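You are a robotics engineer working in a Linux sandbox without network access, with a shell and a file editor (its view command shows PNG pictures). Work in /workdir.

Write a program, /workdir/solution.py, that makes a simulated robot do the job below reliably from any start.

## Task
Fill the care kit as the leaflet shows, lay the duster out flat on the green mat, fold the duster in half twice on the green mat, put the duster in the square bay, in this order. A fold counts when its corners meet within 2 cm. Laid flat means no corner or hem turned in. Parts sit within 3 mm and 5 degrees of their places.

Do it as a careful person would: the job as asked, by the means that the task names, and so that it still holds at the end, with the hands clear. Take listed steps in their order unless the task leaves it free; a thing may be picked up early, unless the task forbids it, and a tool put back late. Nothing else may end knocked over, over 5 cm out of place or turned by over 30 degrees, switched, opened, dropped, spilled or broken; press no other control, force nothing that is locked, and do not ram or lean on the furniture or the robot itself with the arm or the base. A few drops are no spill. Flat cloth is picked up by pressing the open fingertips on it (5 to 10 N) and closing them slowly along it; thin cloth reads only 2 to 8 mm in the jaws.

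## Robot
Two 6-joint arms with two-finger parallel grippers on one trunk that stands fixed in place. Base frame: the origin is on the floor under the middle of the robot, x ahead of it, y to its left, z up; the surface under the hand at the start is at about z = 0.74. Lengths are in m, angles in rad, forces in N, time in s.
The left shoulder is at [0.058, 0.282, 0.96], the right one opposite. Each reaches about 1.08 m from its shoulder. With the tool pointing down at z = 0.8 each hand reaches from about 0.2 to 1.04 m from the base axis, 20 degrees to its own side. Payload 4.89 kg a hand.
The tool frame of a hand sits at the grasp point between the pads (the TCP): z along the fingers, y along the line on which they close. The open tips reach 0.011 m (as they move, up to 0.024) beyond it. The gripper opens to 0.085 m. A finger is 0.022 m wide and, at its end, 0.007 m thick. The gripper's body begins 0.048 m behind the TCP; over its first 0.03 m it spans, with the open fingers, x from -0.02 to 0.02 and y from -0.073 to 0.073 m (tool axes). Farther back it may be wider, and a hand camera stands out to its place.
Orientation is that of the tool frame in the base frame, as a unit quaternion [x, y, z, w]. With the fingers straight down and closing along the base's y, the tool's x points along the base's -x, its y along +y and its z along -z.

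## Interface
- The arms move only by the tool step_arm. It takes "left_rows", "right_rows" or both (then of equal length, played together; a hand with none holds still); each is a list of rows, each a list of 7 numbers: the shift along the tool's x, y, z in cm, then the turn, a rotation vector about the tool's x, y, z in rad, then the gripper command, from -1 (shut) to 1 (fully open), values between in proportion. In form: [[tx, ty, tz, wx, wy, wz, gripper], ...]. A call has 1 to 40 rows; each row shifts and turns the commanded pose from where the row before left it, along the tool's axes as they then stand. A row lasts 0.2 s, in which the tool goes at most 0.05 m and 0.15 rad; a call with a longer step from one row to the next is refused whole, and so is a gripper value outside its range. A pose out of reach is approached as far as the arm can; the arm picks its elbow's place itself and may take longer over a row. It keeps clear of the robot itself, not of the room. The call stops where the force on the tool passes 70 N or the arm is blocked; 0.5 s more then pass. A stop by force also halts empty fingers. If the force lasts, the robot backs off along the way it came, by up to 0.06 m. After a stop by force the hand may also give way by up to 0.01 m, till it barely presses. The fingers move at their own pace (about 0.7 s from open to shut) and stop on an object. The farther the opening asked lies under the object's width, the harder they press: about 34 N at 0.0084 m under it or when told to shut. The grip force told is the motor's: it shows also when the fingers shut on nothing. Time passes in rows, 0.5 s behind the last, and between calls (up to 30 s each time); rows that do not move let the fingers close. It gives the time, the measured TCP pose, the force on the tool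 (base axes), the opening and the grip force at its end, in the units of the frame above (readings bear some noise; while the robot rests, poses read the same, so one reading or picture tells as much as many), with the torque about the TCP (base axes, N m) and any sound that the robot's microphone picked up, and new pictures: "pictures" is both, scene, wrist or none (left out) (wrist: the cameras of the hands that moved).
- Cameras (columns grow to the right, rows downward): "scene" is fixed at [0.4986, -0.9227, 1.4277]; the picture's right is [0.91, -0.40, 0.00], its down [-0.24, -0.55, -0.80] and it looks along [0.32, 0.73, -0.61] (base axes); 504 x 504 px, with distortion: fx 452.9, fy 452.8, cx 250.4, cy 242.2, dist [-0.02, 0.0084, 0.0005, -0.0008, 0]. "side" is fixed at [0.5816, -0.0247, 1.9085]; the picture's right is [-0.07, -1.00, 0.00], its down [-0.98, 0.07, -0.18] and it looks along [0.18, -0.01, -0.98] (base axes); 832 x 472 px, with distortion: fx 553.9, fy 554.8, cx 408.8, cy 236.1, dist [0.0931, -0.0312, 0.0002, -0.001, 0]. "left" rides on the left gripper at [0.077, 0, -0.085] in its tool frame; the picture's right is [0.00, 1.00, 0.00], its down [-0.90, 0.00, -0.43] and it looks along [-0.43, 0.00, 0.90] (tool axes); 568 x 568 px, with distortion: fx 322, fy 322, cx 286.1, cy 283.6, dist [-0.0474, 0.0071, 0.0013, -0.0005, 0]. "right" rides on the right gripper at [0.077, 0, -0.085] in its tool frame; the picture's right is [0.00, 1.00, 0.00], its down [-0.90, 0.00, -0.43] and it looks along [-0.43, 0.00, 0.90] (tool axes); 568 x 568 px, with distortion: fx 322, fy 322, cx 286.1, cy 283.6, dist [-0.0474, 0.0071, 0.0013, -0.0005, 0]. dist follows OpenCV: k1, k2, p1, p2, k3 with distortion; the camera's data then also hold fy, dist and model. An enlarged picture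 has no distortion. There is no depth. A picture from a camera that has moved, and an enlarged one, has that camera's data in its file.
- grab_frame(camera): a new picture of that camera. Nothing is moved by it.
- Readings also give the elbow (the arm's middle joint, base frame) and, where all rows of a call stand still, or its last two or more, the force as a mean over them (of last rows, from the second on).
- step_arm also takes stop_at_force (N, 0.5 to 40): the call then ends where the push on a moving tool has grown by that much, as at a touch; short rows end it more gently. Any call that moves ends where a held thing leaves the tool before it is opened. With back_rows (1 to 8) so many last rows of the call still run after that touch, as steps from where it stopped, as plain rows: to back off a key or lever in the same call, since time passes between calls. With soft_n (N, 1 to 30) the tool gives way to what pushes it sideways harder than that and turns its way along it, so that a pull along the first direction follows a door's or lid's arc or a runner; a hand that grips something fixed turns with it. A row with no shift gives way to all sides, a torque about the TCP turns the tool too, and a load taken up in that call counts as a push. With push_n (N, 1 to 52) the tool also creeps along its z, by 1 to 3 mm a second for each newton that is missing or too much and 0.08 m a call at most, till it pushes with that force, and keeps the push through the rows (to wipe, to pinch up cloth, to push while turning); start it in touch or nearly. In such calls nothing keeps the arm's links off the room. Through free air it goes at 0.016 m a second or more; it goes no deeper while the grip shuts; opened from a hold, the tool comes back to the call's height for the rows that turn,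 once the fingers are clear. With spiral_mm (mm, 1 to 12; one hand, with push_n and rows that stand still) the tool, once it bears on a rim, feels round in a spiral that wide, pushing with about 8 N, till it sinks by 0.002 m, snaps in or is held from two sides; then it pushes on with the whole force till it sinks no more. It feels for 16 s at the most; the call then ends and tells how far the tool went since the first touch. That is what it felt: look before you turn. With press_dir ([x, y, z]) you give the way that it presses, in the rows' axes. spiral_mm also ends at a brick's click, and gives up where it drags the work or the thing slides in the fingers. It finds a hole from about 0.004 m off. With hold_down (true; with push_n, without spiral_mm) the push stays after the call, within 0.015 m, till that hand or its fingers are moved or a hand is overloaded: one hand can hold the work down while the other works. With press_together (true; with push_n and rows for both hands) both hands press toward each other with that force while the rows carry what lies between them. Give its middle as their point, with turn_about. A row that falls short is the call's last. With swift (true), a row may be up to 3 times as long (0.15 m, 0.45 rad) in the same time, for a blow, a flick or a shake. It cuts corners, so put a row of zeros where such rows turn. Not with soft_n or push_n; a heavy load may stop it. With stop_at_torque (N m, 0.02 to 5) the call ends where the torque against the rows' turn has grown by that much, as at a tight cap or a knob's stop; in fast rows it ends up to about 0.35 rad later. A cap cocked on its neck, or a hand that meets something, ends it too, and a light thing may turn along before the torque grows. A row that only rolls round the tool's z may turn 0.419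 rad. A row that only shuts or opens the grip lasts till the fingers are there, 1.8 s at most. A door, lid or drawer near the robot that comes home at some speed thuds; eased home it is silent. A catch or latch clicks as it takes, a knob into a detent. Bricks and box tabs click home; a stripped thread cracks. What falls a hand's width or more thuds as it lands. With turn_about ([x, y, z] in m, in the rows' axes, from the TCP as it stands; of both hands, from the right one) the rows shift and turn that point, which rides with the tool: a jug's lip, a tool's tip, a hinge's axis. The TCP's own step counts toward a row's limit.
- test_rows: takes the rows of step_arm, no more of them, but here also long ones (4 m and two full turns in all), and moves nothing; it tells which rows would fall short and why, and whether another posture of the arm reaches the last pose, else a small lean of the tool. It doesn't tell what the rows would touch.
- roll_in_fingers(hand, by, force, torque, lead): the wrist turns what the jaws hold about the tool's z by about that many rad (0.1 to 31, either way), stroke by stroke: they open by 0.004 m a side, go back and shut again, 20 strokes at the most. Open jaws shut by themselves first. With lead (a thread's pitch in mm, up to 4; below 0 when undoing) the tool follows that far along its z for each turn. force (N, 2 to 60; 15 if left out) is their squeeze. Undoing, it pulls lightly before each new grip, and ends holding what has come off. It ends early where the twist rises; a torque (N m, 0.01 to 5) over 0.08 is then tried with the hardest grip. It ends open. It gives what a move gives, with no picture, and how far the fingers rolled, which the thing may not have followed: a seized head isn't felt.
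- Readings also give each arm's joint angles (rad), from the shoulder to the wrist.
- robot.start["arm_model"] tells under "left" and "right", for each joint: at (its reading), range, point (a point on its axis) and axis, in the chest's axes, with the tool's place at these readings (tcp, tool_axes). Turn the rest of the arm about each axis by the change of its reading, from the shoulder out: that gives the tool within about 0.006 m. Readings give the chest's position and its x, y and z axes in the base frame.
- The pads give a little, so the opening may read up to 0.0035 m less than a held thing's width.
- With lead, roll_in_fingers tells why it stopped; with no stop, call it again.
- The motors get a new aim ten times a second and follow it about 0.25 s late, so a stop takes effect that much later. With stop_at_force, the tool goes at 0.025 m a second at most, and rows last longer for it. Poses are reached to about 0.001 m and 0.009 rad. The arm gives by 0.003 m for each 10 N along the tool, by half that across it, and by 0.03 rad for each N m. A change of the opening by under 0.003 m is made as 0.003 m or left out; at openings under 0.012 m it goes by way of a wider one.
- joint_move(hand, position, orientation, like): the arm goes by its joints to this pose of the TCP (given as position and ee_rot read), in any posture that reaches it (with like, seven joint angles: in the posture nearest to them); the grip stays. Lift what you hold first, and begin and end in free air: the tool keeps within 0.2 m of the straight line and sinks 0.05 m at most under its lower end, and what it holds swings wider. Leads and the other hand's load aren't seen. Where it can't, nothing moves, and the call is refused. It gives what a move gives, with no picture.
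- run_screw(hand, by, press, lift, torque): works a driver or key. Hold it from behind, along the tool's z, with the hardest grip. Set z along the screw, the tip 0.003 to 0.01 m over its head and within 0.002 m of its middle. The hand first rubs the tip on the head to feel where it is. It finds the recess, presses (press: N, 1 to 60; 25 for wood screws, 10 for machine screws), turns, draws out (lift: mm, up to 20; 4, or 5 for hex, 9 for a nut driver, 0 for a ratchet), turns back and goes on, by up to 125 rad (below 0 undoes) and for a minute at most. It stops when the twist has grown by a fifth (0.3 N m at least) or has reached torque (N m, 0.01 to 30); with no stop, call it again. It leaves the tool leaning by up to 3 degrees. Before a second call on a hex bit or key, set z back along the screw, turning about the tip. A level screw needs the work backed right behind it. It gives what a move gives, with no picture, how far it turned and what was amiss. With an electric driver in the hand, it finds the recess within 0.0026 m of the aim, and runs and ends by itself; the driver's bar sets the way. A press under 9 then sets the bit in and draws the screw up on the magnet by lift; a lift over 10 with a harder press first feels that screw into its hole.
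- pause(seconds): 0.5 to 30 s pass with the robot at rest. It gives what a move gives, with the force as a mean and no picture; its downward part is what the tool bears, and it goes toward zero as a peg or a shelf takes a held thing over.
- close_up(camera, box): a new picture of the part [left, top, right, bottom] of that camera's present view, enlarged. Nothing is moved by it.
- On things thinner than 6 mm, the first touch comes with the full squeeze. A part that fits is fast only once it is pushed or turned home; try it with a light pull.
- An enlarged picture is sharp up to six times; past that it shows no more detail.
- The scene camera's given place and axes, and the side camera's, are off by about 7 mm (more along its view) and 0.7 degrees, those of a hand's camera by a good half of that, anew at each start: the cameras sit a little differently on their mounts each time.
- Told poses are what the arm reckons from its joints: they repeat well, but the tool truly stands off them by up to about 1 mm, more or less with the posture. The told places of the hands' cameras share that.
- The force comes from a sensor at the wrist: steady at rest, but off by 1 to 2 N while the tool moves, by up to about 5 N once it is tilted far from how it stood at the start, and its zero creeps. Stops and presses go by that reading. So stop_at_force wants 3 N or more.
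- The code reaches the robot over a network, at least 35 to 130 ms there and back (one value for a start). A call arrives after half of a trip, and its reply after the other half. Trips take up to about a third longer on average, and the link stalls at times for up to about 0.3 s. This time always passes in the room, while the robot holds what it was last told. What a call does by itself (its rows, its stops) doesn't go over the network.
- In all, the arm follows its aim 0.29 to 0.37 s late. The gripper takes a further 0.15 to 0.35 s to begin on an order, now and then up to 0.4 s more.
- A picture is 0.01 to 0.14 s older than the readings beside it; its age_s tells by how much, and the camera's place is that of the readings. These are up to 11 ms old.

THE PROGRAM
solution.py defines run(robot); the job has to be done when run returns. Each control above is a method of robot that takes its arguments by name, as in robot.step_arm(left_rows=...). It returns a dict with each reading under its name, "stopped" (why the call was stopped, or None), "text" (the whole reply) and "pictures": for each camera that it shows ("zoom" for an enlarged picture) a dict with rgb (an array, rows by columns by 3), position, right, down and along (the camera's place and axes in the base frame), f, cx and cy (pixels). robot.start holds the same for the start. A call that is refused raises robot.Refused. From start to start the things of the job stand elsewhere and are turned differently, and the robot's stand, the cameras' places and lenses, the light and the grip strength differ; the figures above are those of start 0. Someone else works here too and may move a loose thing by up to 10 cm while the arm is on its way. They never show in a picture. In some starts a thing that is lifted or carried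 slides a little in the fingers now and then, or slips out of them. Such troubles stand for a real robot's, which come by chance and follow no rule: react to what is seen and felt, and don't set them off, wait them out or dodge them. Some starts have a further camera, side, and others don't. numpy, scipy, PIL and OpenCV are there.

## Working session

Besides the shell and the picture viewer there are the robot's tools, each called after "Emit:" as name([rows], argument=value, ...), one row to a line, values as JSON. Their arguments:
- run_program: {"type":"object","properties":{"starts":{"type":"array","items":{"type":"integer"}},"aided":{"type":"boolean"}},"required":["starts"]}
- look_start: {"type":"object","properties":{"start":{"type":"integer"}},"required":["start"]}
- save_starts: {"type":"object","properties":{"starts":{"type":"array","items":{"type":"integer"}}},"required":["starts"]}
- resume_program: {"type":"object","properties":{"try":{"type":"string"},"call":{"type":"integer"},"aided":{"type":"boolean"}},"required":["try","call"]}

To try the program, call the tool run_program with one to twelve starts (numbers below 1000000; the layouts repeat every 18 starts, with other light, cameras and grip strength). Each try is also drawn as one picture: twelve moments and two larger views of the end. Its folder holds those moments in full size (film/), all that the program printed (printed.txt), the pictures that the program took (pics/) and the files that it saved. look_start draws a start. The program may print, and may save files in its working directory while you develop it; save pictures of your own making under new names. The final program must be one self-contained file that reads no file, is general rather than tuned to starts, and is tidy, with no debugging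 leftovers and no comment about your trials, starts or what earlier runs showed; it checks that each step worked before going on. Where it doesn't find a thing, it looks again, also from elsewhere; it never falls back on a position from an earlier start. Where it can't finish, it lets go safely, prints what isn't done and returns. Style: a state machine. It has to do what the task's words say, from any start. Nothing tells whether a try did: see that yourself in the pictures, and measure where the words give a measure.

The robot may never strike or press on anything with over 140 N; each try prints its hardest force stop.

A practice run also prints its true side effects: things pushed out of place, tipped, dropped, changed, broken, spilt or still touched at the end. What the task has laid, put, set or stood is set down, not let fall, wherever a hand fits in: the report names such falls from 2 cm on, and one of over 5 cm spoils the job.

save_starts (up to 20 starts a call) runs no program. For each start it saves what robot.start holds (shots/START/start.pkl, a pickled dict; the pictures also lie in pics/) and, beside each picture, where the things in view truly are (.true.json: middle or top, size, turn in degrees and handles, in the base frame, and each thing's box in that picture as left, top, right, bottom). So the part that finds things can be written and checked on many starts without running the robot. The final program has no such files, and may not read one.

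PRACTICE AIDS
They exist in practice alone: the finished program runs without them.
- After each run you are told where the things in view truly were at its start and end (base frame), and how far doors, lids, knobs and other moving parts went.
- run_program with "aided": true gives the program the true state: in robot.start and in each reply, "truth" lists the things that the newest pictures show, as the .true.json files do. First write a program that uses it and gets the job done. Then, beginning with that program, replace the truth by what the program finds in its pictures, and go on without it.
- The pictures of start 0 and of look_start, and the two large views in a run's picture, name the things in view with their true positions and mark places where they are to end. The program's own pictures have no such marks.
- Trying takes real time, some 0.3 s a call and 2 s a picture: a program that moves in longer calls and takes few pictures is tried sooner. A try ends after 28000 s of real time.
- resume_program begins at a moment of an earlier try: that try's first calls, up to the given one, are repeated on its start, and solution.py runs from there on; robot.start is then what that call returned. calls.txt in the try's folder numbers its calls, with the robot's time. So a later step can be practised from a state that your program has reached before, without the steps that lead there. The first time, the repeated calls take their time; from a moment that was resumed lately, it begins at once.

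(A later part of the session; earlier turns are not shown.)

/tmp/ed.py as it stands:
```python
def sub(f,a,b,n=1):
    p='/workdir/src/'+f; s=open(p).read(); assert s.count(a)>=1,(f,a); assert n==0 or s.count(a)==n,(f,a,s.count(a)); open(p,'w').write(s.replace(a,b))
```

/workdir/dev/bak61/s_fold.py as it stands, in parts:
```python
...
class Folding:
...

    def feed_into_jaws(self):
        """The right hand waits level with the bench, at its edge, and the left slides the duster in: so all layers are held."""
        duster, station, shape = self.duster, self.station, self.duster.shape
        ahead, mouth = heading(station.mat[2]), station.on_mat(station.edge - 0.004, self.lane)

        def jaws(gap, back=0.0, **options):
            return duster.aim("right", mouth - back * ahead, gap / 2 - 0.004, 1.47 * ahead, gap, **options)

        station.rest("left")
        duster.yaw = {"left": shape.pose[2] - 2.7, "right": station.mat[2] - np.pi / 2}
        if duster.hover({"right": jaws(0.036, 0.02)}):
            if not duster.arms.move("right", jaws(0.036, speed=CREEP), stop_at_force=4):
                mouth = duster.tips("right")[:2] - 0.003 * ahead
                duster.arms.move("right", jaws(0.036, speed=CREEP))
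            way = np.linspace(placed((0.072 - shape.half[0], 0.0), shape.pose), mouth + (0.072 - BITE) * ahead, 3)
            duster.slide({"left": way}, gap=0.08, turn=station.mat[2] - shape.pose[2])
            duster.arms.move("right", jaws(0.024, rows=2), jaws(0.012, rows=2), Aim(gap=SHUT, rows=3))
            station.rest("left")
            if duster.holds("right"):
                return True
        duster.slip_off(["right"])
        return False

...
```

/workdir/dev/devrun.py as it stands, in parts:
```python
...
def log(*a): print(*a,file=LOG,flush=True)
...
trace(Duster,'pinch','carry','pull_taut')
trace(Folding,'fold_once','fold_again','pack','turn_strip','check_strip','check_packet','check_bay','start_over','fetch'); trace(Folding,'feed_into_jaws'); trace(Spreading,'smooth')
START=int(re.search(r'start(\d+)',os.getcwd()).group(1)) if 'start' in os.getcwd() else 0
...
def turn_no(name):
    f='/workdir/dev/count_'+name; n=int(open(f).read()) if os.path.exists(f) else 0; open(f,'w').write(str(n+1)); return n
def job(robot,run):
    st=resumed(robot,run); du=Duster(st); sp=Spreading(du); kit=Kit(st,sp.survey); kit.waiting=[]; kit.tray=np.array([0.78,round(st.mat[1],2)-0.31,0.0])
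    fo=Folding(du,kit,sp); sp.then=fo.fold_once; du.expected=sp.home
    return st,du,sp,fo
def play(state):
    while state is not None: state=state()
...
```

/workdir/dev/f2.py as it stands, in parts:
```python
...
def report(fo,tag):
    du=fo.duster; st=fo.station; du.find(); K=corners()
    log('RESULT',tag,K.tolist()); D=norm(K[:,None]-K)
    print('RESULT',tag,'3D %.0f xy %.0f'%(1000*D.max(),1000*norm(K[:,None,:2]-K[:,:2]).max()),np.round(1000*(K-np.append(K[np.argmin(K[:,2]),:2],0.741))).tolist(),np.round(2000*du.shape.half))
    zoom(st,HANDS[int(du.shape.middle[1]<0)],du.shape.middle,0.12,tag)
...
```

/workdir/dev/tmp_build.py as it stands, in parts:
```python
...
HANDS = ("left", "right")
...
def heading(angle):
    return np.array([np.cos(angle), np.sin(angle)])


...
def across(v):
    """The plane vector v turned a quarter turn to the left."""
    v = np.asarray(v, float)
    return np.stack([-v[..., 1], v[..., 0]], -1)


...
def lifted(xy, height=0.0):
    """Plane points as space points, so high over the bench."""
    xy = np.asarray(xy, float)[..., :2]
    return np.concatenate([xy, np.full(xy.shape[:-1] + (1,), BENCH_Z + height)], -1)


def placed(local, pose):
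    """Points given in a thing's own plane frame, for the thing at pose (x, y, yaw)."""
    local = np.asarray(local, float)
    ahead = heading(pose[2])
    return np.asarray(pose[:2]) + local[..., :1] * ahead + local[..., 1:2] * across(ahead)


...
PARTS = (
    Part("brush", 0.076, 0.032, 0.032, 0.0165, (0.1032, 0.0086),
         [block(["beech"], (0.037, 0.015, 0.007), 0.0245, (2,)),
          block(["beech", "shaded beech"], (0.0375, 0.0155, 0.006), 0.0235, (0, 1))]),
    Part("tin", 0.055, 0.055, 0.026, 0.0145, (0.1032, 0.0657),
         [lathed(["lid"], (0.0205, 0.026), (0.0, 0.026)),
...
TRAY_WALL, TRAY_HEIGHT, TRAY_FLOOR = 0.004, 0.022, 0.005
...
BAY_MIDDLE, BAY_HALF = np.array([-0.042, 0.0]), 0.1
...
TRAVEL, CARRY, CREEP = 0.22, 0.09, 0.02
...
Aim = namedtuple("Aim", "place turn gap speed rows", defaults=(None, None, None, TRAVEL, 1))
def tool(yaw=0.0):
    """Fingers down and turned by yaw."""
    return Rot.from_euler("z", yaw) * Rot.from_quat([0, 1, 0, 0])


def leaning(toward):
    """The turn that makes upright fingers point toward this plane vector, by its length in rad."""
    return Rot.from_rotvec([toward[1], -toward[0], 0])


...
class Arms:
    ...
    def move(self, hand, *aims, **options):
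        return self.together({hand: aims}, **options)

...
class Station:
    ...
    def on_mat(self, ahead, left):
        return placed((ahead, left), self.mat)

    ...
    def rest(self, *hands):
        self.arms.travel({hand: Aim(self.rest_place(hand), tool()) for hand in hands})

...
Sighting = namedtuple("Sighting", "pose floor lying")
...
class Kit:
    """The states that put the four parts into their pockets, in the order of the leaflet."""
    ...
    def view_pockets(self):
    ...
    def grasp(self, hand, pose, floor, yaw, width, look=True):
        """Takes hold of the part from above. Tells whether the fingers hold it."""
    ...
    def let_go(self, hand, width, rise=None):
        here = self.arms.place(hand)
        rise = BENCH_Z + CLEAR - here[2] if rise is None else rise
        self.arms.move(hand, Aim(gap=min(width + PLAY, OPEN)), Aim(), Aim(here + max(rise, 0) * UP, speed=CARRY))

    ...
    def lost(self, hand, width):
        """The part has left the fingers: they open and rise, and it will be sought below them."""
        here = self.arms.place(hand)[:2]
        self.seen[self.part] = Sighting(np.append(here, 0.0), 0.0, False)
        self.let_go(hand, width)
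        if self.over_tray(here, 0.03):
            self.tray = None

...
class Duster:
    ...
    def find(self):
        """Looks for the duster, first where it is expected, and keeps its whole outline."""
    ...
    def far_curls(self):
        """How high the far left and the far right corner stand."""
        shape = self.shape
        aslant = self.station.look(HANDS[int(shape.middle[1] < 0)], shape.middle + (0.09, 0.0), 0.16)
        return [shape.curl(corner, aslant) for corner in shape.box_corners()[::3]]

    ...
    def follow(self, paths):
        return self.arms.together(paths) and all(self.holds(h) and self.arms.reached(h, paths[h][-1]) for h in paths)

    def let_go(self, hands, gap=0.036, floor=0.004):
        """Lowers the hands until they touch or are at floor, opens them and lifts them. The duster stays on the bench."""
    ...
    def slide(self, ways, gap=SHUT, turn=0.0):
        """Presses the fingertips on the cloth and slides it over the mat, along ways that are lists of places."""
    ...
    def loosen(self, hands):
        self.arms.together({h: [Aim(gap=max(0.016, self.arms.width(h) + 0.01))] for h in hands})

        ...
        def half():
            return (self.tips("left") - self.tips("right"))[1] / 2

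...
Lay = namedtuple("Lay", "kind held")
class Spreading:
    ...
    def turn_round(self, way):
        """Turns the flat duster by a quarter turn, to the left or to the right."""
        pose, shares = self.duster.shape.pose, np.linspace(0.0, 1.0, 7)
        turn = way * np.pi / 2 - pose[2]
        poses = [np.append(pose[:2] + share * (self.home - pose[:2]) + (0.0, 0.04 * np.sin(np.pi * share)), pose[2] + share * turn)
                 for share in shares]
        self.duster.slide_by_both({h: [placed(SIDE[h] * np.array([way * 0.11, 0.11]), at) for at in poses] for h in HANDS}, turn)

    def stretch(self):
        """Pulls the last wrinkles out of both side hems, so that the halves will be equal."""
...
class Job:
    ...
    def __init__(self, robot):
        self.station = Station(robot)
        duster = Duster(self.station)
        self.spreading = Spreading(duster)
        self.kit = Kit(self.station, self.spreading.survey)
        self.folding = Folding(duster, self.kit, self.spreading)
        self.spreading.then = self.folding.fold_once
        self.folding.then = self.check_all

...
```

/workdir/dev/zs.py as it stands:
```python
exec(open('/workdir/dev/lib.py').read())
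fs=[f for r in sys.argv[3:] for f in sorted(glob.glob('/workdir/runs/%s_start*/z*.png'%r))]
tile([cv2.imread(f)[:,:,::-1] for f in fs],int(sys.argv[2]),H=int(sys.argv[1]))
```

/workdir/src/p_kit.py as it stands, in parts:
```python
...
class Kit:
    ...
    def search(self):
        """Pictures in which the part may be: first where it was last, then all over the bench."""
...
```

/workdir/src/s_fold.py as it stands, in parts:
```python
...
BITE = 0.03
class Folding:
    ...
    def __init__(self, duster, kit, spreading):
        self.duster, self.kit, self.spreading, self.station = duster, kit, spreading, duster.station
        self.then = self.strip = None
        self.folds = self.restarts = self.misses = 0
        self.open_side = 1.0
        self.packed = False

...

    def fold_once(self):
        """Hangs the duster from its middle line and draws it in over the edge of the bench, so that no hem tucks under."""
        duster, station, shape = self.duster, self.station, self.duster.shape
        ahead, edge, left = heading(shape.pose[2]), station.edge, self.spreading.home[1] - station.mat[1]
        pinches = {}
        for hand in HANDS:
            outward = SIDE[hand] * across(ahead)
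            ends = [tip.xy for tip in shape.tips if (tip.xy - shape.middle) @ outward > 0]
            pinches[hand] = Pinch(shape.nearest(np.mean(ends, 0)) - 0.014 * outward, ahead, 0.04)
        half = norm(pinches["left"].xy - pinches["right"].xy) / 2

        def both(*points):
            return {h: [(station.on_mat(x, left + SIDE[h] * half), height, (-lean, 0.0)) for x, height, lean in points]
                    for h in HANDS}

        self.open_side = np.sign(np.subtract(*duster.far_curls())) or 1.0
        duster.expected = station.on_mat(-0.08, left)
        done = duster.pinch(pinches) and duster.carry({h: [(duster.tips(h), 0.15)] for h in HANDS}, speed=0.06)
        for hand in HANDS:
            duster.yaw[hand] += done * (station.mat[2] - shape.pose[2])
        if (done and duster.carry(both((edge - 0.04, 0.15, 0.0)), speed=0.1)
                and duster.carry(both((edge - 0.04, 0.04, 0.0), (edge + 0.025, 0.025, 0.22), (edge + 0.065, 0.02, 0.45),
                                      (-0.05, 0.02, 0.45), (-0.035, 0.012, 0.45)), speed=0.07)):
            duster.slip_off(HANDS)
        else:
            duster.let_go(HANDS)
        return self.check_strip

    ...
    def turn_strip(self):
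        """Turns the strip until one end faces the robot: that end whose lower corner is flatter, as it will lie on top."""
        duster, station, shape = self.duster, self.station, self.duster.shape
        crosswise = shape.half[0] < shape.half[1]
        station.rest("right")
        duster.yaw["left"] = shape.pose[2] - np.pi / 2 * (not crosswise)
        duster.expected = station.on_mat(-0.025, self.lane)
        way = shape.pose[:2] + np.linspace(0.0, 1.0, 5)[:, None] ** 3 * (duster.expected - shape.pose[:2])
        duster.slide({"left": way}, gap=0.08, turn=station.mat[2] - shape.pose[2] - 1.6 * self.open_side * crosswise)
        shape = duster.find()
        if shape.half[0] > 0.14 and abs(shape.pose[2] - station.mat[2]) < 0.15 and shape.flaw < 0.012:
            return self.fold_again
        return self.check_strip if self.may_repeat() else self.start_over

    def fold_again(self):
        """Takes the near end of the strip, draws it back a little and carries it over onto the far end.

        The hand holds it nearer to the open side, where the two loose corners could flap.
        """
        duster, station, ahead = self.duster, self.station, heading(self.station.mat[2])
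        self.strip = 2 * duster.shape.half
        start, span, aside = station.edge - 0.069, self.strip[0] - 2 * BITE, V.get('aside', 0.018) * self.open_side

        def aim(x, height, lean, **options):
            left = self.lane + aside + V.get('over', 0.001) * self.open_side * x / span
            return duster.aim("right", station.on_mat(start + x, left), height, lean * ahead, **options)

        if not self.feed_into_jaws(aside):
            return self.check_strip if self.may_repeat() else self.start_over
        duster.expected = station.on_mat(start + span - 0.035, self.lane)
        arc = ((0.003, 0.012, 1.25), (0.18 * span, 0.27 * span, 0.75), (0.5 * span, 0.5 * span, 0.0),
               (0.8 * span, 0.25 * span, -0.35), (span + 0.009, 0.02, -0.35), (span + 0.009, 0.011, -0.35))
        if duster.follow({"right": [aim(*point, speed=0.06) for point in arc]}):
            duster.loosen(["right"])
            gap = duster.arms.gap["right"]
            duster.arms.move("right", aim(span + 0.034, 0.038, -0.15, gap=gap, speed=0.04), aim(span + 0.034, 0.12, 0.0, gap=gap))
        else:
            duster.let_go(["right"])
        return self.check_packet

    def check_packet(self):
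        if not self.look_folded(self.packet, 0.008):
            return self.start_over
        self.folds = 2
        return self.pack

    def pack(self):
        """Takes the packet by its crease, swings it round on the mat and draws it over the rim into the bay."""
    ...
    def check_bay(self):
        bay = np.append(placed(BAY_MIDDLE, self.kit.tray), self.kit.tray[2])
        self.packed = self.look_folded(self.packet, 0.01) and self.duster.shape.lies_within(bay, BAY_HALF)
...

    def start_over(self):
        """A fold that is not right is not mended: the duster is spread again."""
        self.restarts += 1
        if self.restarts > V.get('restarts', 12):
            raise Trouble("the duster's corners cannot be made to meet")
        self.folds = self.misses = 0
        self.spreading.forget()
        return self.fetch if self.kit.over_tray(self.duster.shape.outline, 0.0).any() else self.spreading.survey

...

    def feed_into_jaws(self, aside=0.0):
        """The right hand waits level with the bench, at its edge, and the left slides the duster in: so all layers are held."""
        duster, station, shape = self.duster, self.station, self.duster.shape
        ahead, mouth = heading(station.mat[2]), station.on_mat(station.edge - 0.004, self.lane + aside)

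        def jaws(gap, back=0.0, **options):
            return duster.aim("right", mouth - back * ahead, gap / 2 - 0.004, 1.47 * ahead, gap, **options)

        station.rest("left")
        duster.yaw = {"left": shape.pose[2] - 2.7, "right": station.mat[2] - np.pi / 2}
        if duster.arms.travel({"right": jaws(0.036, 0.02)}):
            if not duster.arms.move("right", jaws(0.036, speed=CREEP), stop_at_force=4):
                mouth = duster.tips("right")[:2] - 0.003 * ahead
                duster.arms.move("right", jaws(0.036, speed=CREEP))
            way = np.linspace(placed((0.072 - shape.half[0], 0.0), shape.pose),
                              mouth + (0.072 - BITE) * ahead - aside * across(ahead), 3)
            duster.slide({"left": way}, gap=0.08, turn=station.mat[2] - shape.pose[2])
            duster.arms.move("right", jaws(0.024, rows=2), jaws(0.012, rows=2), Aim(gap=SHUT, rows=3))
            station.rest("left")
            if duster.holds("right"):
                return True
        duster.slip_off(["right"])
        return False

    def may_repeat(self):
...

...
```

View /workdir/dev/m.png

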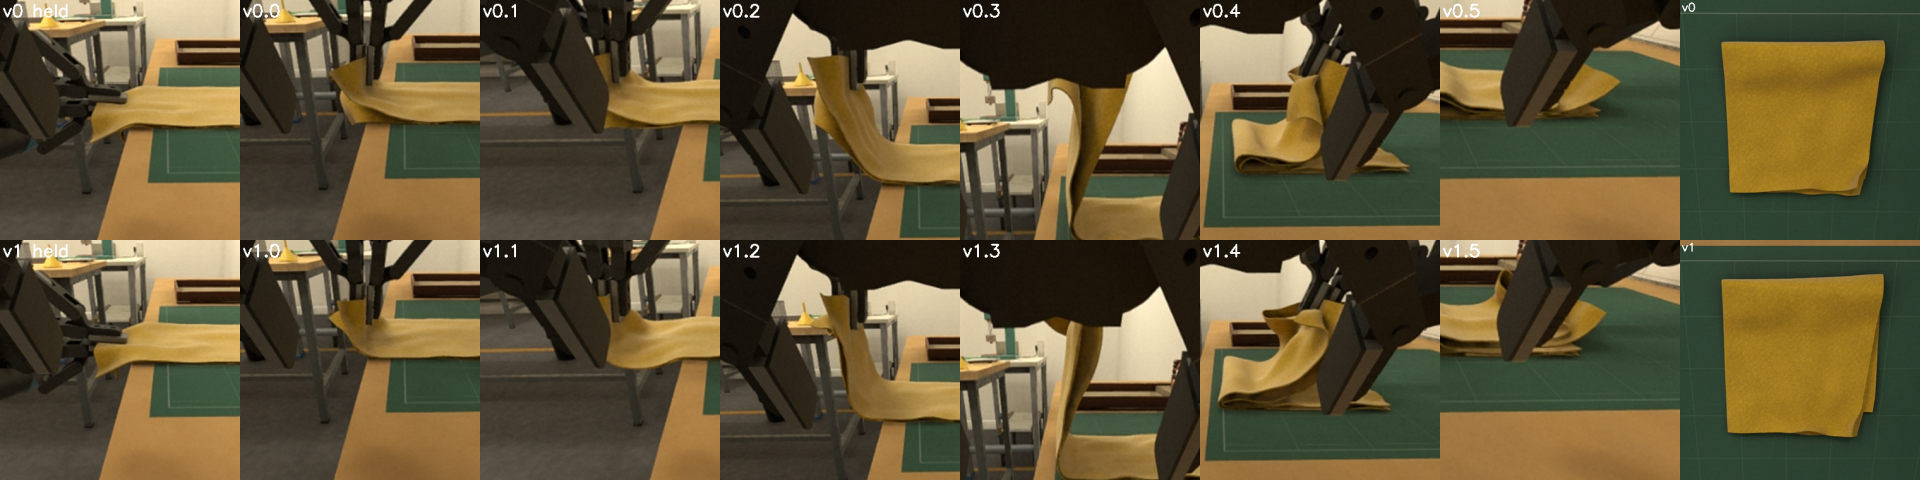

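```bash
cd /workdir; cat > /tmp/e3.py <<'EOF'
exec(open('/tmp/ed.py').read())
sub('s_fold.py','''        self.folds = self.restarts = self.misses = 0
        self.open_side = 1.0''','''        self.folds = self.restarts = self.misses = self.turns = 0
        self.open_side = 1.0''')
sub('s_fold.py','''    def fold_once(self):
''','''    def choose_corner(self):
        """One of the two far corners will lie on top of the packet, so it must be flat. If neither is, the duster is turned."""
        left, right = self.duster.far_curls()
        self.open_side = 1.0 if right < left else -1.0
        if min(left, right) < 0.0055 or self.turns == 2:
            return self.fold_once
        self.turns += 1
        self.spreading.turn_round(1.0)
        return self.spreading.survey

    def fold_once(self):
''')
sub('s_fold.py','''        self.open_side = np.sign(np.subtract(*duster.far_curls())) or 1.0
''','')
sub('y_run.py','self.folding.fold_once','self.folding.choose_corner')
sub('s_fold.py','''        self.folds = self.misses = 0
''','''        self.folds = self.misses = self.turns = 0
''')
sub('s_fold.py','''"""Turns the strip until one end faces the robot: that end whose lower corner is flatter, as it will lie on top."""''','''"""Turns the strip on the mat until the end with the chosen corner faces the robot."""''')
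sub('r_spread.py','''for at in poses] for h in HANDS}, turn)
''','''for at in poses] for h in HANDS}, turn)
        self.last, self.stretches = Lay("slide", []), 0
''')
s=open('/workdir/src/s_fold.py').read(); a=s.index('    def fold_again'); b=s.index('    def check_packet')
s=s[:a]+'''    def fold_again(self):
        """Takes the near end of the strip, draws it back a little and carries it over onto the far end."""
        duster, station, ahead = self.duster, self.station, heading(self.station.mat[2])
        self.strip = 2 * duster.shape.half
        start, span = station.edge - 0.064, self.strip[0] - 2 * BITE
        end = span + 0.009

        def aim(x, height, lean, **options):
            left = self.lane + 0.0025 * self.open_side * x / span
            return duster.aim("right", station.on_mat(start + x, left), height, lean * ahead, **options)

        if not self.feed_into_jaws():
            return self.check_strip if self.may_repeat() else self.start_over
        duster.expected = station.on_mat(start + span - 0.035, self.lane)
        arc = ((0.003, 0.012, 1.25), (0.18 * span, 0.27 * span, 0.75), (0.5 * span, 0.5 * span, 0.0),
               (0.8 * span, 0.25 * span, -0.35), (end, 0.02, -0.35), (end, 0.011, -0.35))
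        if duster.follow({"right": [aim(*point, speed=0.06) for point in arc]}):
            duster.loosen(["right"])
            gap = duster.arms.gap["right"]
            duster.arms.move("right", aim(end + 0.018, 0.04, -0.3, gap=gap, speed=0.04), aim(end + 0.018, 0.12, 0.0, gap=gap))
        else:
            duster.let_go(["right"])
        return self.check_packet

'''+s[b:]
open('/workdir/src/s_fold.py','w').write(s)
sub('s_fold.py','def feed_into_jaws(self, aside=0.0)','def feed_into_jaws(self)')
sub('s_fold.py','self.lane + aside)','self.lane)')
sub('s_fold.py','''placed((0.072 - shape.half[0], 0.0), shape.pose),
                              mouth + (0.072 - BITE) * ahead - aside * across(ahead), 3)''','''placed((0.072 - shape.half[0], 0.0), shape.pose), mouth + (0.072 - BITE) * ahead, 3)''')
EOF
python3 /tmp/e3.py; python3 dev/build.py dev/tmp_build.py; python3 -m pyflakes dev/tmp_build.py 2>&1 | head; sed -i "s/'fold_once','fold_again','pack'/'choose_corner','fold_once','fold_again','pack'/; s/sp.then=fo.fold_once/sp.then=fo.choose_corner/" dev/devrun.py
rm -f dev/count_f2; cat > dev/topple.py <<'EOF'
DONE=set()
_ip=Kit.insert_part
def ip(self):
    part=self.part; a=self.arms
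    if part.name in TOPPLE and part.name not in DONE:
        DONE.add(part.name); pose=self.seen[part].pose; bay=TOPPLE[part.name]
        log('FORCED TOPPLE',part.name,bay)
        if self.grasp('right',pose,0.0,0.0,part.width):
            rng=np.random.default_rng(START+len(DONE))
            to=placed(BAY_MIDDLE+rng.uniform(-1,1,2)*0.05,self.tray) if bay else pose[:2]+(0.02,-0.06)
            yaw=rng.uniform(-2.5,2.5); turn=leaning(0.6*heading(yaw))*tool(yaw)
            a.move('right',Aim(lifted(pose,0.09),speed=CARRY),Aim(lifted(to,0.09),tool(yaw),speed=CARRY),Aim(lifted(to,0.056),turn,speed=CARRY))
            self.lost('right',part.width)
        return self.find_part
    return _ip(self)
Kit.insert_part=ip
EOF
cat > dev/exp.py <<'EOF'
exec(open('/workdir/dev/f2.py').read()); exec(open('/workdir/dev/topple.py').read()); TOPPLE=dict(bottle=True,slicker=False)
def run(robot):
    k=turn_no('f2')
    st,du,sp,fo=job(robot,'060_start106'); du.expected=st.on_mat(-0.08,0.0); du.find()
    if k==0:
        fo.open_side=-1.0; fo.turn_strip(); fo.fold_again(); report(fo,'mat'); print(fo.check_packet().__name__); fo.pack(); report(fo,'bay'); print(fo.check_bay())
    else:
        st.rest('right'); du.yaw['left']=0.0; du.slide({'left':np.linspace(du.shape.pose[:2],(0.72,0.28),3)},gap=0.08)
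        kit=fo.kit; kit.then=None; kit.view_pockets()
        for part in PARTS[:1:-1]:
            kit.waiting=[part]; kit.seen[part]=Sighting(np.append(placed(part.pocket,kit.tray),0.0),TRAY_FLOOR,False); kit.tries[part]=8
            play(kit.find_part)
EOF
```

```text
1947 lines; longest 140
python3.13: No module named pyflakes
```

Emit:
resume_program(try="060_start106", call=326, aided=true)

```text
start 106: the program ran to its end; ended at 919 s after 66 calls; force stops 0; side effects: none; picture: runs/067_start106/film.png
truly, at the start (base frame, m): wax tin middle [0.688, 0.094, 0.753], turned -40.0 degrees; horsehair brush middle [0.665, 0.326, 0.756], turned -100.0 degrees; balm bottle middle [0.746, 0.391, 0.779], turned -36.0 degrees; edge slicker middle [0.801, 0.233, 0.771], turned -13.0 degrees; duster middle [0.927, 0.148, 0.759], its own corners [[0.879, 0.251, 0.741], [0.914, 0.148, 0.741], [1.045, 0.085, 0.747], [0.855, 0.149, 0.741]], 25% lying open; green mat top [0.79, -0.11, 0.74], turned -90.0 degrees; square bay top [0.738, -0.42, 0.745], turned -90.0 degrees; door lever middle [0.389, 0.672, 1.021], turned to -0.0 degrees (shut 0.0, open 40.0); care kit tray middle [0.78, -0.42, 0.751], turned -90.0 degrees
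truly, at the end (base frame, m): wax tin middle [0.884, -0.353, 0.758], turned -42.0 degrees; horsehair brush middle [0.883, -0.409, 0.761], turned -90.0 degrees; balm bottle middle [0.883, -0.455, 0.784], turned -36.0 degrees; edge slicker middle [0.883, -0.497, 0.776], turned -11.0 degrees; duster middle [0.735, -0.423, 0.749], its own corners [[0.789, -0.35, 0.758], [0.799, -0.346, 0.746], [0.797, -0.344, 0.749], [0.793, -0.345, 0.751]], 26% lying open; green mat top [0.79, -0.11, 0.74], turned -90.0 degrees; square bay top [0.738, -0.419, 0.745], turned -90.0 degrees; care kit tray middle [0.78, -0.419, 0.751], turned -90.0 degrees; care kit leaflet middle [1.147, -0.379, 0.873], turned -95.0 degrees; door lever middle [0.389, 0.672, 1.021], turned to -0.0 degrees (shut 0.0, open 40.0)
truly, parts that move: door lever turns from 0 (shut) to 40 (open) degrees: -0 at the start, -0 to -0 on the way, -0 at the end
RESULT mat 3D 19 xy 14 [[-6.0, 13.0, 12.0], [0.0, 0.0, 0.0], [2.0, 2.0, 4.0], [-4.0, 8.0, 6.0]] [150. 149.]
start_over
RESULT bay 3D 16 xy 11 [[-10.0, -4.0, 17.0], [0.0, 0.0, 5.0], [-2.0, 2.0, 8.0], [-6.0, 1.0, 10.0]] [150. 150.]
None
```

Emit:
resume_program(try="060_start106", call=326, aided=true)

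```text
start 106: the program ran to its end; ended at 1131 s after 171 calls; force stops 0; side effects: none; picture: runs/068_start106/film.png
truly, at the start (base frame, m): wax tin middle [0.688, 0.094, 0.753], turned -40.0 degrees; horsehair brush middle [0.665, 0.326, 0.756], turned -100.0 degrees; balm bottle middle [0.746, 0.391, 0.779], turned -36.0 degrees; edge slicker middle [0.801, 0.233, 0.771], turned -13.0 degrees; duster middle [0.927, 0.148, 0.759], its own corners [[0.879, 0.251, 0.741], [0.914, 0.148, 0.741], [1.045, 0.085, 0.747], [0.855, 0.149, 0.741]], 25% lying open; green mat top [0.79, -0.11, 0.74], turned -90.0 degrees; square bay top [0.738, -0.42, 0.745], turned -90.0 degrees; door lever middle [0.389, 0.672, 1.021], turned to -0.0 degrees (shut 0.0, open 40.0); care kit tray middle [0.78, -0.42, 0.751], turned -90.0 degrees
truly, at the end (base frame, m): wax tin middle [0.883, -0.353, 0.758], turned -42.0 degrees; horsehair brush middle [0.883, -0.409, 0.761], turned -90.0 degrees; balm bottle middle [0.883, -0.455, 0.784], turned 134.0 degrees; edge slicker middle [0.883, -0.497, 0.776], turned 148.0 degrees; duster middle [0.719, 0.277, 0.742], its own corners [[0.651, 0.423, 0.741], [0.651, 0.128, 0.741], [0.654, 0.126, 0.743], [0.652, 0.422, 0.745]], 51% lying open; green mat top [0.79, -0.11, 0.74], turned -90.0 degrees; square bay top [0.738, -0.419, 0.745], turned -90.0 degrees; care kit tray middle [0.78, -0.419, 0.751], turned -90.0 degrees; care kit leaflet middle [1.147, -0.379, 0.873], turned -95.0 degrees; door lever middle [0.389, 0.672, 1.021], turned to -0.0 degrees (shut 0.0, open 40.0)
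truly, parts that move: door lever turns from 0 (shut) to 40 (open) degrees: -0 at the start, -0 to -0 on the way, -0 at the end
```

```bash
cd /workdir; grep -hE 'TEXT' runs/06[78]_start106/log.txt | cut -c1-200; grep -vE '^   #|fit_tray' runs/068_start106/log.txt | cut -c1-170; python3 dev/zs.py 300 4 067
```

```text
SHAPE 0  area 0.499 open 0.5 top 0.749 box [0.6917, -0.0915, 0.0019] [148.0, 297.0] flaw 3 cuts [5, 4, 4, 5] D [296, 297, 5, 4, 298, 295] corners [[0.623, 0.056, 0.741], 
inspect(bottle,[0.8851, -0.4552, 0.0],V) -> ([0.8827, -0.455, 0.0],0.005,False)
find_part() -> stage_part
grasp(right,[0.8827, -0.455, 0.0],0.005,1.833,0.034) -> True
carry(right,0.005,[0.6988, -0.107]) -> True
stage_part() -> find_part
inspect(bottle,[0.6984, -0.1079, 0.0],V) -> ([0.6991, -0.1077, 0.0],0,False)
find_part() -> ip
FORCED TOPPLE bottle True
grasp(right,[0.6991, -0.1077, 0.0],0,0,0.034) -> True
inspect(bottle,[0.7519, -0.4172, -0.0438],V) -> None
inspect(bottle,[0.7293, -0.4074, 3.4625],V) -> ([0.7288, -0.4169, 3.1062],0.005,True)
find_part() -> stage_part
grasp(right,[0.7288, -0.4169, 3.1062],0.005,-0.03534,0.034) -> True
carry(right,0.005,[0.6988, -0.107]) -> True
stage_part() -> find_part
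inspect(bottle,[0.6996, -0.1071, 3.0625],V) -> ([0.6997, -0.1069, 3.075],0,True)
find_part() -> stand_part_up
stand_part_up() -> find_part
inspect(bottle,[0.6993, -0.1077, 0.0],V) -> ([0.6982, -0.107, 0.0],0,False)
find_part() -> ip
grasp(right,[0.6982, -0.107, 0.0],0,0.004826,0.034) -> True
grasp(right,[0.6986, -0.1073, 0.8502],0,1.576,0.034) -> True
carry(right,0,[0.8828, -0.455],R) -> True
seat([0.8828, -0.455],R,0.7874) -> True
insert_part() -> check_part
is_seated(bottle,V) -> True
check_part() -> find_part
find_part() -> check_kit
is_seated(brush,V) -> True
is_seated(tin,V) -> True
is_seated(slicker,V) -> True
is_seated(bottle,V) -> True
check_kit() -> None
inspect(slicker,[0.8851, -0.497, 0.0],V) -> ([0.8817, -0.4968, 0.0],0.005,False)
find_part() -> stage_part
grasp(right,[0.8817, -0.4968, 0.0],0.005,-1.571,0.024) -> True
carry(right,0.005,[0.6988, -0.107]) -> True
stage_part() -> find_part
inspect(slicker,[0.6969, -0.1092, 0.0],V) -> ([0.6968, -0.109, 0.0],0,False)
find_part() -> ip
FORCED TOPPLE slicker False
grasp(right,[0.6968, -0.109, 0.0],0,0,0.024) -> True
inspect(slicker,[0.7197, -0.1814, 4.925],V) -> ([0.7189, -0.1827, 4.925],0,True)
find_part() -> stage_part
grasp(right,[0.7189, -0.1827, 4.925],0,-1.358,0.024) -> True
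carry(right,0,[0.6988, -0.107]) -> True
stage_part() -> find_part
inspect(slicker,[0.6971, -0.1057, 4.9563],V) -> ([0.6972, -0.1059, 4.925],0,True)
find_part() -> stand_part_up
stand_part_up() -> find_part
inspect(slicker,[0.6983, -0.1077, 0.0],V) -> ([0.6983, -0.1072, 0.0],0,False)
find_part() -> ip
grasp(right,[0.6983, -0.1072, 0.0],0,0.004455,0.024) -> True
grasp(right,[0.6989, -0.1079, 0.8338],0,1.575,0.024) -> True
carry(right,0,[0.8828, -0.4969],R) -> True
seat([0.8828, -0.4969],R,0.7884) -> True
insert_part() -> check_part
is_seated(slicker,V) -> True
check_part() -> find_part
find_part() -> check_kit
is_seated(brush,V) -> True
is_seated(tin,V) -> True
is_seated(slicker,V) -> True
is_seated(bottle,V) -> True
check_kit() -> None
```

```bash
cd /workdir; grep -E 'SHAPE|RESULT|ridges|check_|feed' runs/067_start106/log.txt | cut -c1-260; grep -o 'slicker\[[^]]*\] *TILT[0-9.]*' runs/068_start106/log.txt | uniq | tail -5; grep pic runs/068_start106/log.txt | tail -1 | cut -c1-250;  cat > dev/lat.py <<'EOF'
import re,sys,glob,ast
import numpy as np
for run in sys.argv[1:]:
 for d in sorted(glob.glob('/workdir/runs/%s_*'%run),key=lambda d:int(d.split('start')[1])):
    L=open(d+'/log.txt').read().split('\n'); strip=last=tip=None
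    for l in L:
        if l.startswith('SHAPE'):
            K=np.array(ast.literal_eval(l.split('corners')[1].strip())); box=re.search(r'box (\[.*?\]) \[([\d.]+), ([\d.]+)\] flaw (\d+)',l)
            if len(K): last=(K,ast.literal_eval(box.group(1)),float(box.group(2)),float(box.group(3)))
        if l.startswith('turn_strip'): strip=last
        if 'follow<' in l and 'fold_again' in l: tip=np.array(ast.literal_eval(re.search(r' r(\[.*?\])',l).group(1)))
        if strip and l.startswith('check_packet') and tip is not None:
            K0=strip[0]; far=np.argsort(-K0[:,0])[:2]; near=np.argsort(K0[:,0])[:2]; K=last[0]; s=np.sign(K0[:,1].mean()-strip[1][1])
            print(d.split('/')[-1],'side',s,'yaw0 %.3f'%strip[1][2],'w',strip[3],'far',np.round(1000*s*(K[far,1]-tip[1])),'near',np.round(1000*s*(K[near,1]-tip[1])),' x far',np.round(1000*(K[far,0]-tip[0])),'near',np.round(1000*(K[near,0]-tip[0])))
EOF
python3 dev/lat.py 060 061 067
```

```text
SHAPE 0  area 0.499 open 0.5 top 0.749 box [0.6917, -0.0915, 0.0019] [148.0, 297.0] flaw 3 cuts [5, 4, 4, 5] D [296, 297, 5, 4, 298, 295] corners [[0.623, 0.056, 0.741], [0.622, -0.24, 0.741], [0.625, -0.242, 0.743], [0.624, 0.055, 0.746]]
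SHAPE 1  area 0.498 open 0.52 top 0.748 box [0.7639, -0.0793, -0.0029] [298.0, 147.0] flaw 2 cuts [5, 5, 5, 4] D [293, 295, 5, 5, 296, 292] corners [[0.618, -0.149, 0.741], [0.911, -0.152, 0.741], [0.914, -0.149, 0.743], [0.619, -0.149, 0.746]]
   #12 t=780/60 travel<rest<feed_into_jaws  l[0.6195, 0.2901, 0.9796] F[-0.5, 0.4, 0.7] w80.3 
   #13 t=786/67 travel<feed_into_jaws<fold_again  r[0.5272, -0.0796, 0.7557] F[-4.1, -0.3, 2.0] w36.0 
   #14 t=787/69 feed_into_jaws<fold_again {'stop_at_force': 4} r[0.5457, -0.0802, 0.7566] F[-4.2, -0.3, 1.4] w36.0 
   #15 t=793/78 travel<slide<feed_into_jaws  l[0.6887, -0.0789, 0.7828] F[-0.7, 0.6, 0.4] w80.3 
   #16 t=796/85 slide<feed_into_jaws<fold_again {'stop_at_force': 3} l[0.6875, -0.0789, 0.755] F[-0.7, 0.3, 2.3] w80.3 STOP stopped in row 8 (left hand): the force on the tool changed by as much as was asked; the c
   #17 t=799/100 slide<feed_into_jaws<fold_again {'push_n': 4} l[0.6119, -0.0801, 0.7547] F[1.1, 0.3, 4.3] w81.2 
   #18 t=800/106 slide<feed_into_jaws<fold_again  l[0.6115, -0.0798, 0.8133] F[-0.5, 0.1, 0.2] w80.3 
   #19 t=803/114 feed_into_jaws<fold_again  r[0.5457, -0.08, 0.7454] F[-4.2, -0.3, 2.3] w2.9 
   #20 t=808/133 travel<rest<feed_into_jaws  l[0.6214, 0.29, 0.9794] F[-0.3, 0.2, 0.3] w80.3 
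feed_into_jaws() -> True
fold_again() -> check_packet
SHAPE 2  area 0.256 open 0.26 top 0.76 box [0.7147, -0.0823, -0.0227] [150.0, 149.0] flaw 1 cuts [2, 3, 6, 2] D [19, 9, 8, 5, 16, 11] corners [[0.782, -0.144, 0.753], [0.788, -0.157, 0.741], [0.79, -0.155, 0.745], [0.784, -0.149, 0.747]]
RESULT mat [[0.782, -0.144, 0.753], [0.788, -0.157, 0.741], [0.79, -0.155, 0.745], [0.784, -0.149, 0.747]]
SHAPE 3  area 0.254 open 0.26 top 0.76 box [0.7151, -0.0823, -0.0237] [149.0, 149.0] flaw 1 cuts [4, 4, 5, 3] D [19, 9, 8, 5, 16, 11] corners [[0.782, -0.144, 0.753], [0.788, -0.157, 0.741], [0.79, -0.155, 0.745], [0.784, -0.149, 0.747]]
SHAPE 3 c area 0.250 open 0.26 top 0.76 box [0.7153, -0.0826, -0.0302] [149.0, 148.0] flaw 1 cuts [4, 4, 2, 1] D [19, 9, 8, 5, 16, 11] corners [[0.782, -0.144, 0.753], [0.788, -0.157, 0.741], [0.79, -0.155, 0.745], [0.784, -0.149, 0.747]]
check_packet() -> start_over
   #41 t=854/238 travel<rest<feed_into_jaws  l[0.6191, 0.2901, 0.9802] F[-0.6, 0.5, 0.5] w85.3 
   #42 t=860/243 travel<feed_into_jaws<pack  r[0.5266, -0.0798, 0.7561] F[-3.9, 0.0, 1.3] w36.0 
   #43 t=861/245 feed_into_jaws<pack {'stop_at_force': 4} r[0.5469, -0.0798, 0.756] F[-4.3, 0.0, 1.4] w36.0 
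   #44 t=867/251 travel<slide<feed_into_jaws  l[0.7118, -0.083, 0.7839] F[-0.4, 0.3, 0.7] w80.3 
   #45 t=870/262 slide<feed_into_jaws<pack {'stop_at_force': 3} l[0.7142, -0.0831, 0.7571] F[-0.7, 0.6, 2.0] w80.3 STOP stopped in row 8 (left hand): the force on the tool changed by as much as was asked; the c
   #46 t=874/280 slide<feed_into_jaws<pack {'push_n': 4} l[0.6114, -0.0799, 0.7562] F[1.0, 1.0, 5.3] w81.2 
   #47 t=875/284 slide<feed_into_jaws<pack  l[0.6111, -0.0795, 0.815] F[-0.5, 0.6, -0.2] w80.3 
   #48 t=879/293 feed_into_jaws<pack  r[0.5453, -0.0795, 0.7446] F[-3.6, -0.2, 1.6] w8.7 
   #49 t=884/304 travel<rest<feed_into_jaws  l[0.6214, 0.2894, 0.981] F[-0.6, -0.1, 0.4] w80.3 
feed_into_jaws() -> True
pack() -> check_bay
SHAPE 4  area 0.257 open 0.26 top 0.765 box [0.7314, -0.4247, 0.1023] [150.0, 150.0] flaw 3 cuts [2, 3, 4, 5] D [16, 5, 9, 4, 13, 8] corners [[0.789, -0.35, 0.758], [0.799, -0.346, 0.746], [0.797, -0.344, 0.749], [0.793, -0.345, 0.751]]
RESULT bay [[0.789, -0.35, 0.758], [0.799, -0.346, 0.746], [0.797, -0.344, 0.749], [0.793, -0.345, 0.751]]
SHAPE 5  area 0.258 open 0.26 top 0.765 box [0.7318, -0.4249, 0.1017] [150.0, 150.0] flaw 3 cuts [2, 4, 3, 6] D [16, 5, 9, 4, 13, 8] corners [[0.789, -0.35, 0.758], [0.799, -0.346, 0.746], [0.797, -0.344, 0.749], [0.793, -0.345, 0.751]]
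SHAPE 5 c area 0.248 open 0.26 top 0.765 box [0.7306, -0.4248, 0.0877] [148.0, 148.0] flaw 2 cuts [2, 2, 2, 5] D [16, 5, 9, 4, 13, 8] corners [[0.789, -0.35, 0.758], [0.799, -0.346, 0.746], [0.797, -0.344, 0.749], [0.793, -0.345, 0.751]]
check_bay() -> None
slicker[0.72, -0.182, 0.752] TILT90
slicker[0.698, -0.106, 0.752] TILT90
   #171 pic right tin[0.883, -0.353, 0.758] brush[0.883, -0.409, 0.761] bottle[0.883, -0.455, 0.784] slicker[0.883, -0.497, 0.776] tray[0.78, -0.419, 0.751]
060_start97 side 1.0 yaw0 0.013 w 147.0 far [77. 75.] near [68.  6.]  x far [16. 13.] near [ 23. -52.]
060_start99 side 1.0 yaw0 0.018 w 148.0 far [77. 77.] near [69. 65.]  x far [14. 11.] near [20. 14.]
060_start100 side 1.0 yaw0 0.014 w 146.0 far [72. 71.] near [69. 69.]  x far [17. 14.] near [26. 21.]
060_start101 side 1.0 yaw0 0.017 w 147.0 far [73. 73.] near [66. 70.]  x far [11. 16.] near [21. 20.]
060_start102 side 1.0 yaw0 0.027 w 148.0 far [71. 69.] near [68. 71.]  x far [14.  9.] near [23. 16.]
060_start103 side 1.0 yaw0 0.007 w 148.0 far [68. 60.] near [70. 67.]  x far [19. 18.] near [19.  9.]
060_start104 side 1.0 yaw0 0.030 w 147.0 far [68. 70.] near [70. 65.]  x far [16. 14.] near [19. 20.]
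060_start105 side 1.0 yaw0 0.011 w 148.0 far [71. 69.] near [63. 66.]  x far [16. 15.] near [16. 21.]
060_start106 side 1.0 yaw0 0.024 w 147.0 far [73. 73.] near [66. -6.]  x far [14. 13.] near [ 25. -26.]
060_start107 side 1.0 yaw0 0.004 w 147.0 far [71. 74.] near [72. 67.]  x far [14. 12.] near [24. 25.]
061_start109 side 1.0 yaw0 -0.000 w 146.0 far [54. 55.] near [52. 51.]  x far [24. 24.] near [16. 17.]
061_start109 side -1.0 yaw0 -0.000 w 145.0 far [57. 53.] near [48. 38.]  x far [22. 21.] near [19. 23.]
061_start111 side -1.0 yaw0 0.005 w 147.0 far [54. 55.] near [49. 50.]  x far [17. 19.] near [41. 40.]
061_start111 side -1.0 yaw0 0.005 w 144.0 far [45. 53.] near [55. 63.]  x far [25. 22.] near [-6. 28.]
061_start113 side 1.0 yaw0 0.000 w 146.0 far [59. 61.] near [54. 55.]  x far [21. 18.] near [26. 18.]
061_start115 side 1.0 yaw0 -0.000 w 147.0 far [59. 58.] near [52. 53.]  x far [19. 16.] near [27. 21.]
061_start115 side -1.0 yaw0 -0.040 w 146.0 far [64. 65.] near [48. 51.]  x far [20. 15.] near [29. 20.]
061_start117 side -1.0 yaw0 -0.004 w 145.0 far [61. 56.] near [46. 49.]  x far [22. 11.] near [27. 20.]
061_start117 side 1.0 yaw0 0.002 w 146.0 far [57. 62.] near [51. 47.]  x far [22. 20.] near [15. 14.]
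061_start119 side 1.0 yaw0 -0.002 w 147.0 far [59. 61.] near [50. 50.]  x far [19. 14.] near [21. 23.]
061_start119 side -1.0 yaw0 0.002 w 146.0 far [56. 60.] near [52. 51.]  x far [24. 22.] near [15. 15.]
067_start106 side -1.0 yaw0 -0.003 w 147.0 far [72. 74.] near [61. 66.]  x far [24. 22.] near [16. 18.]
```

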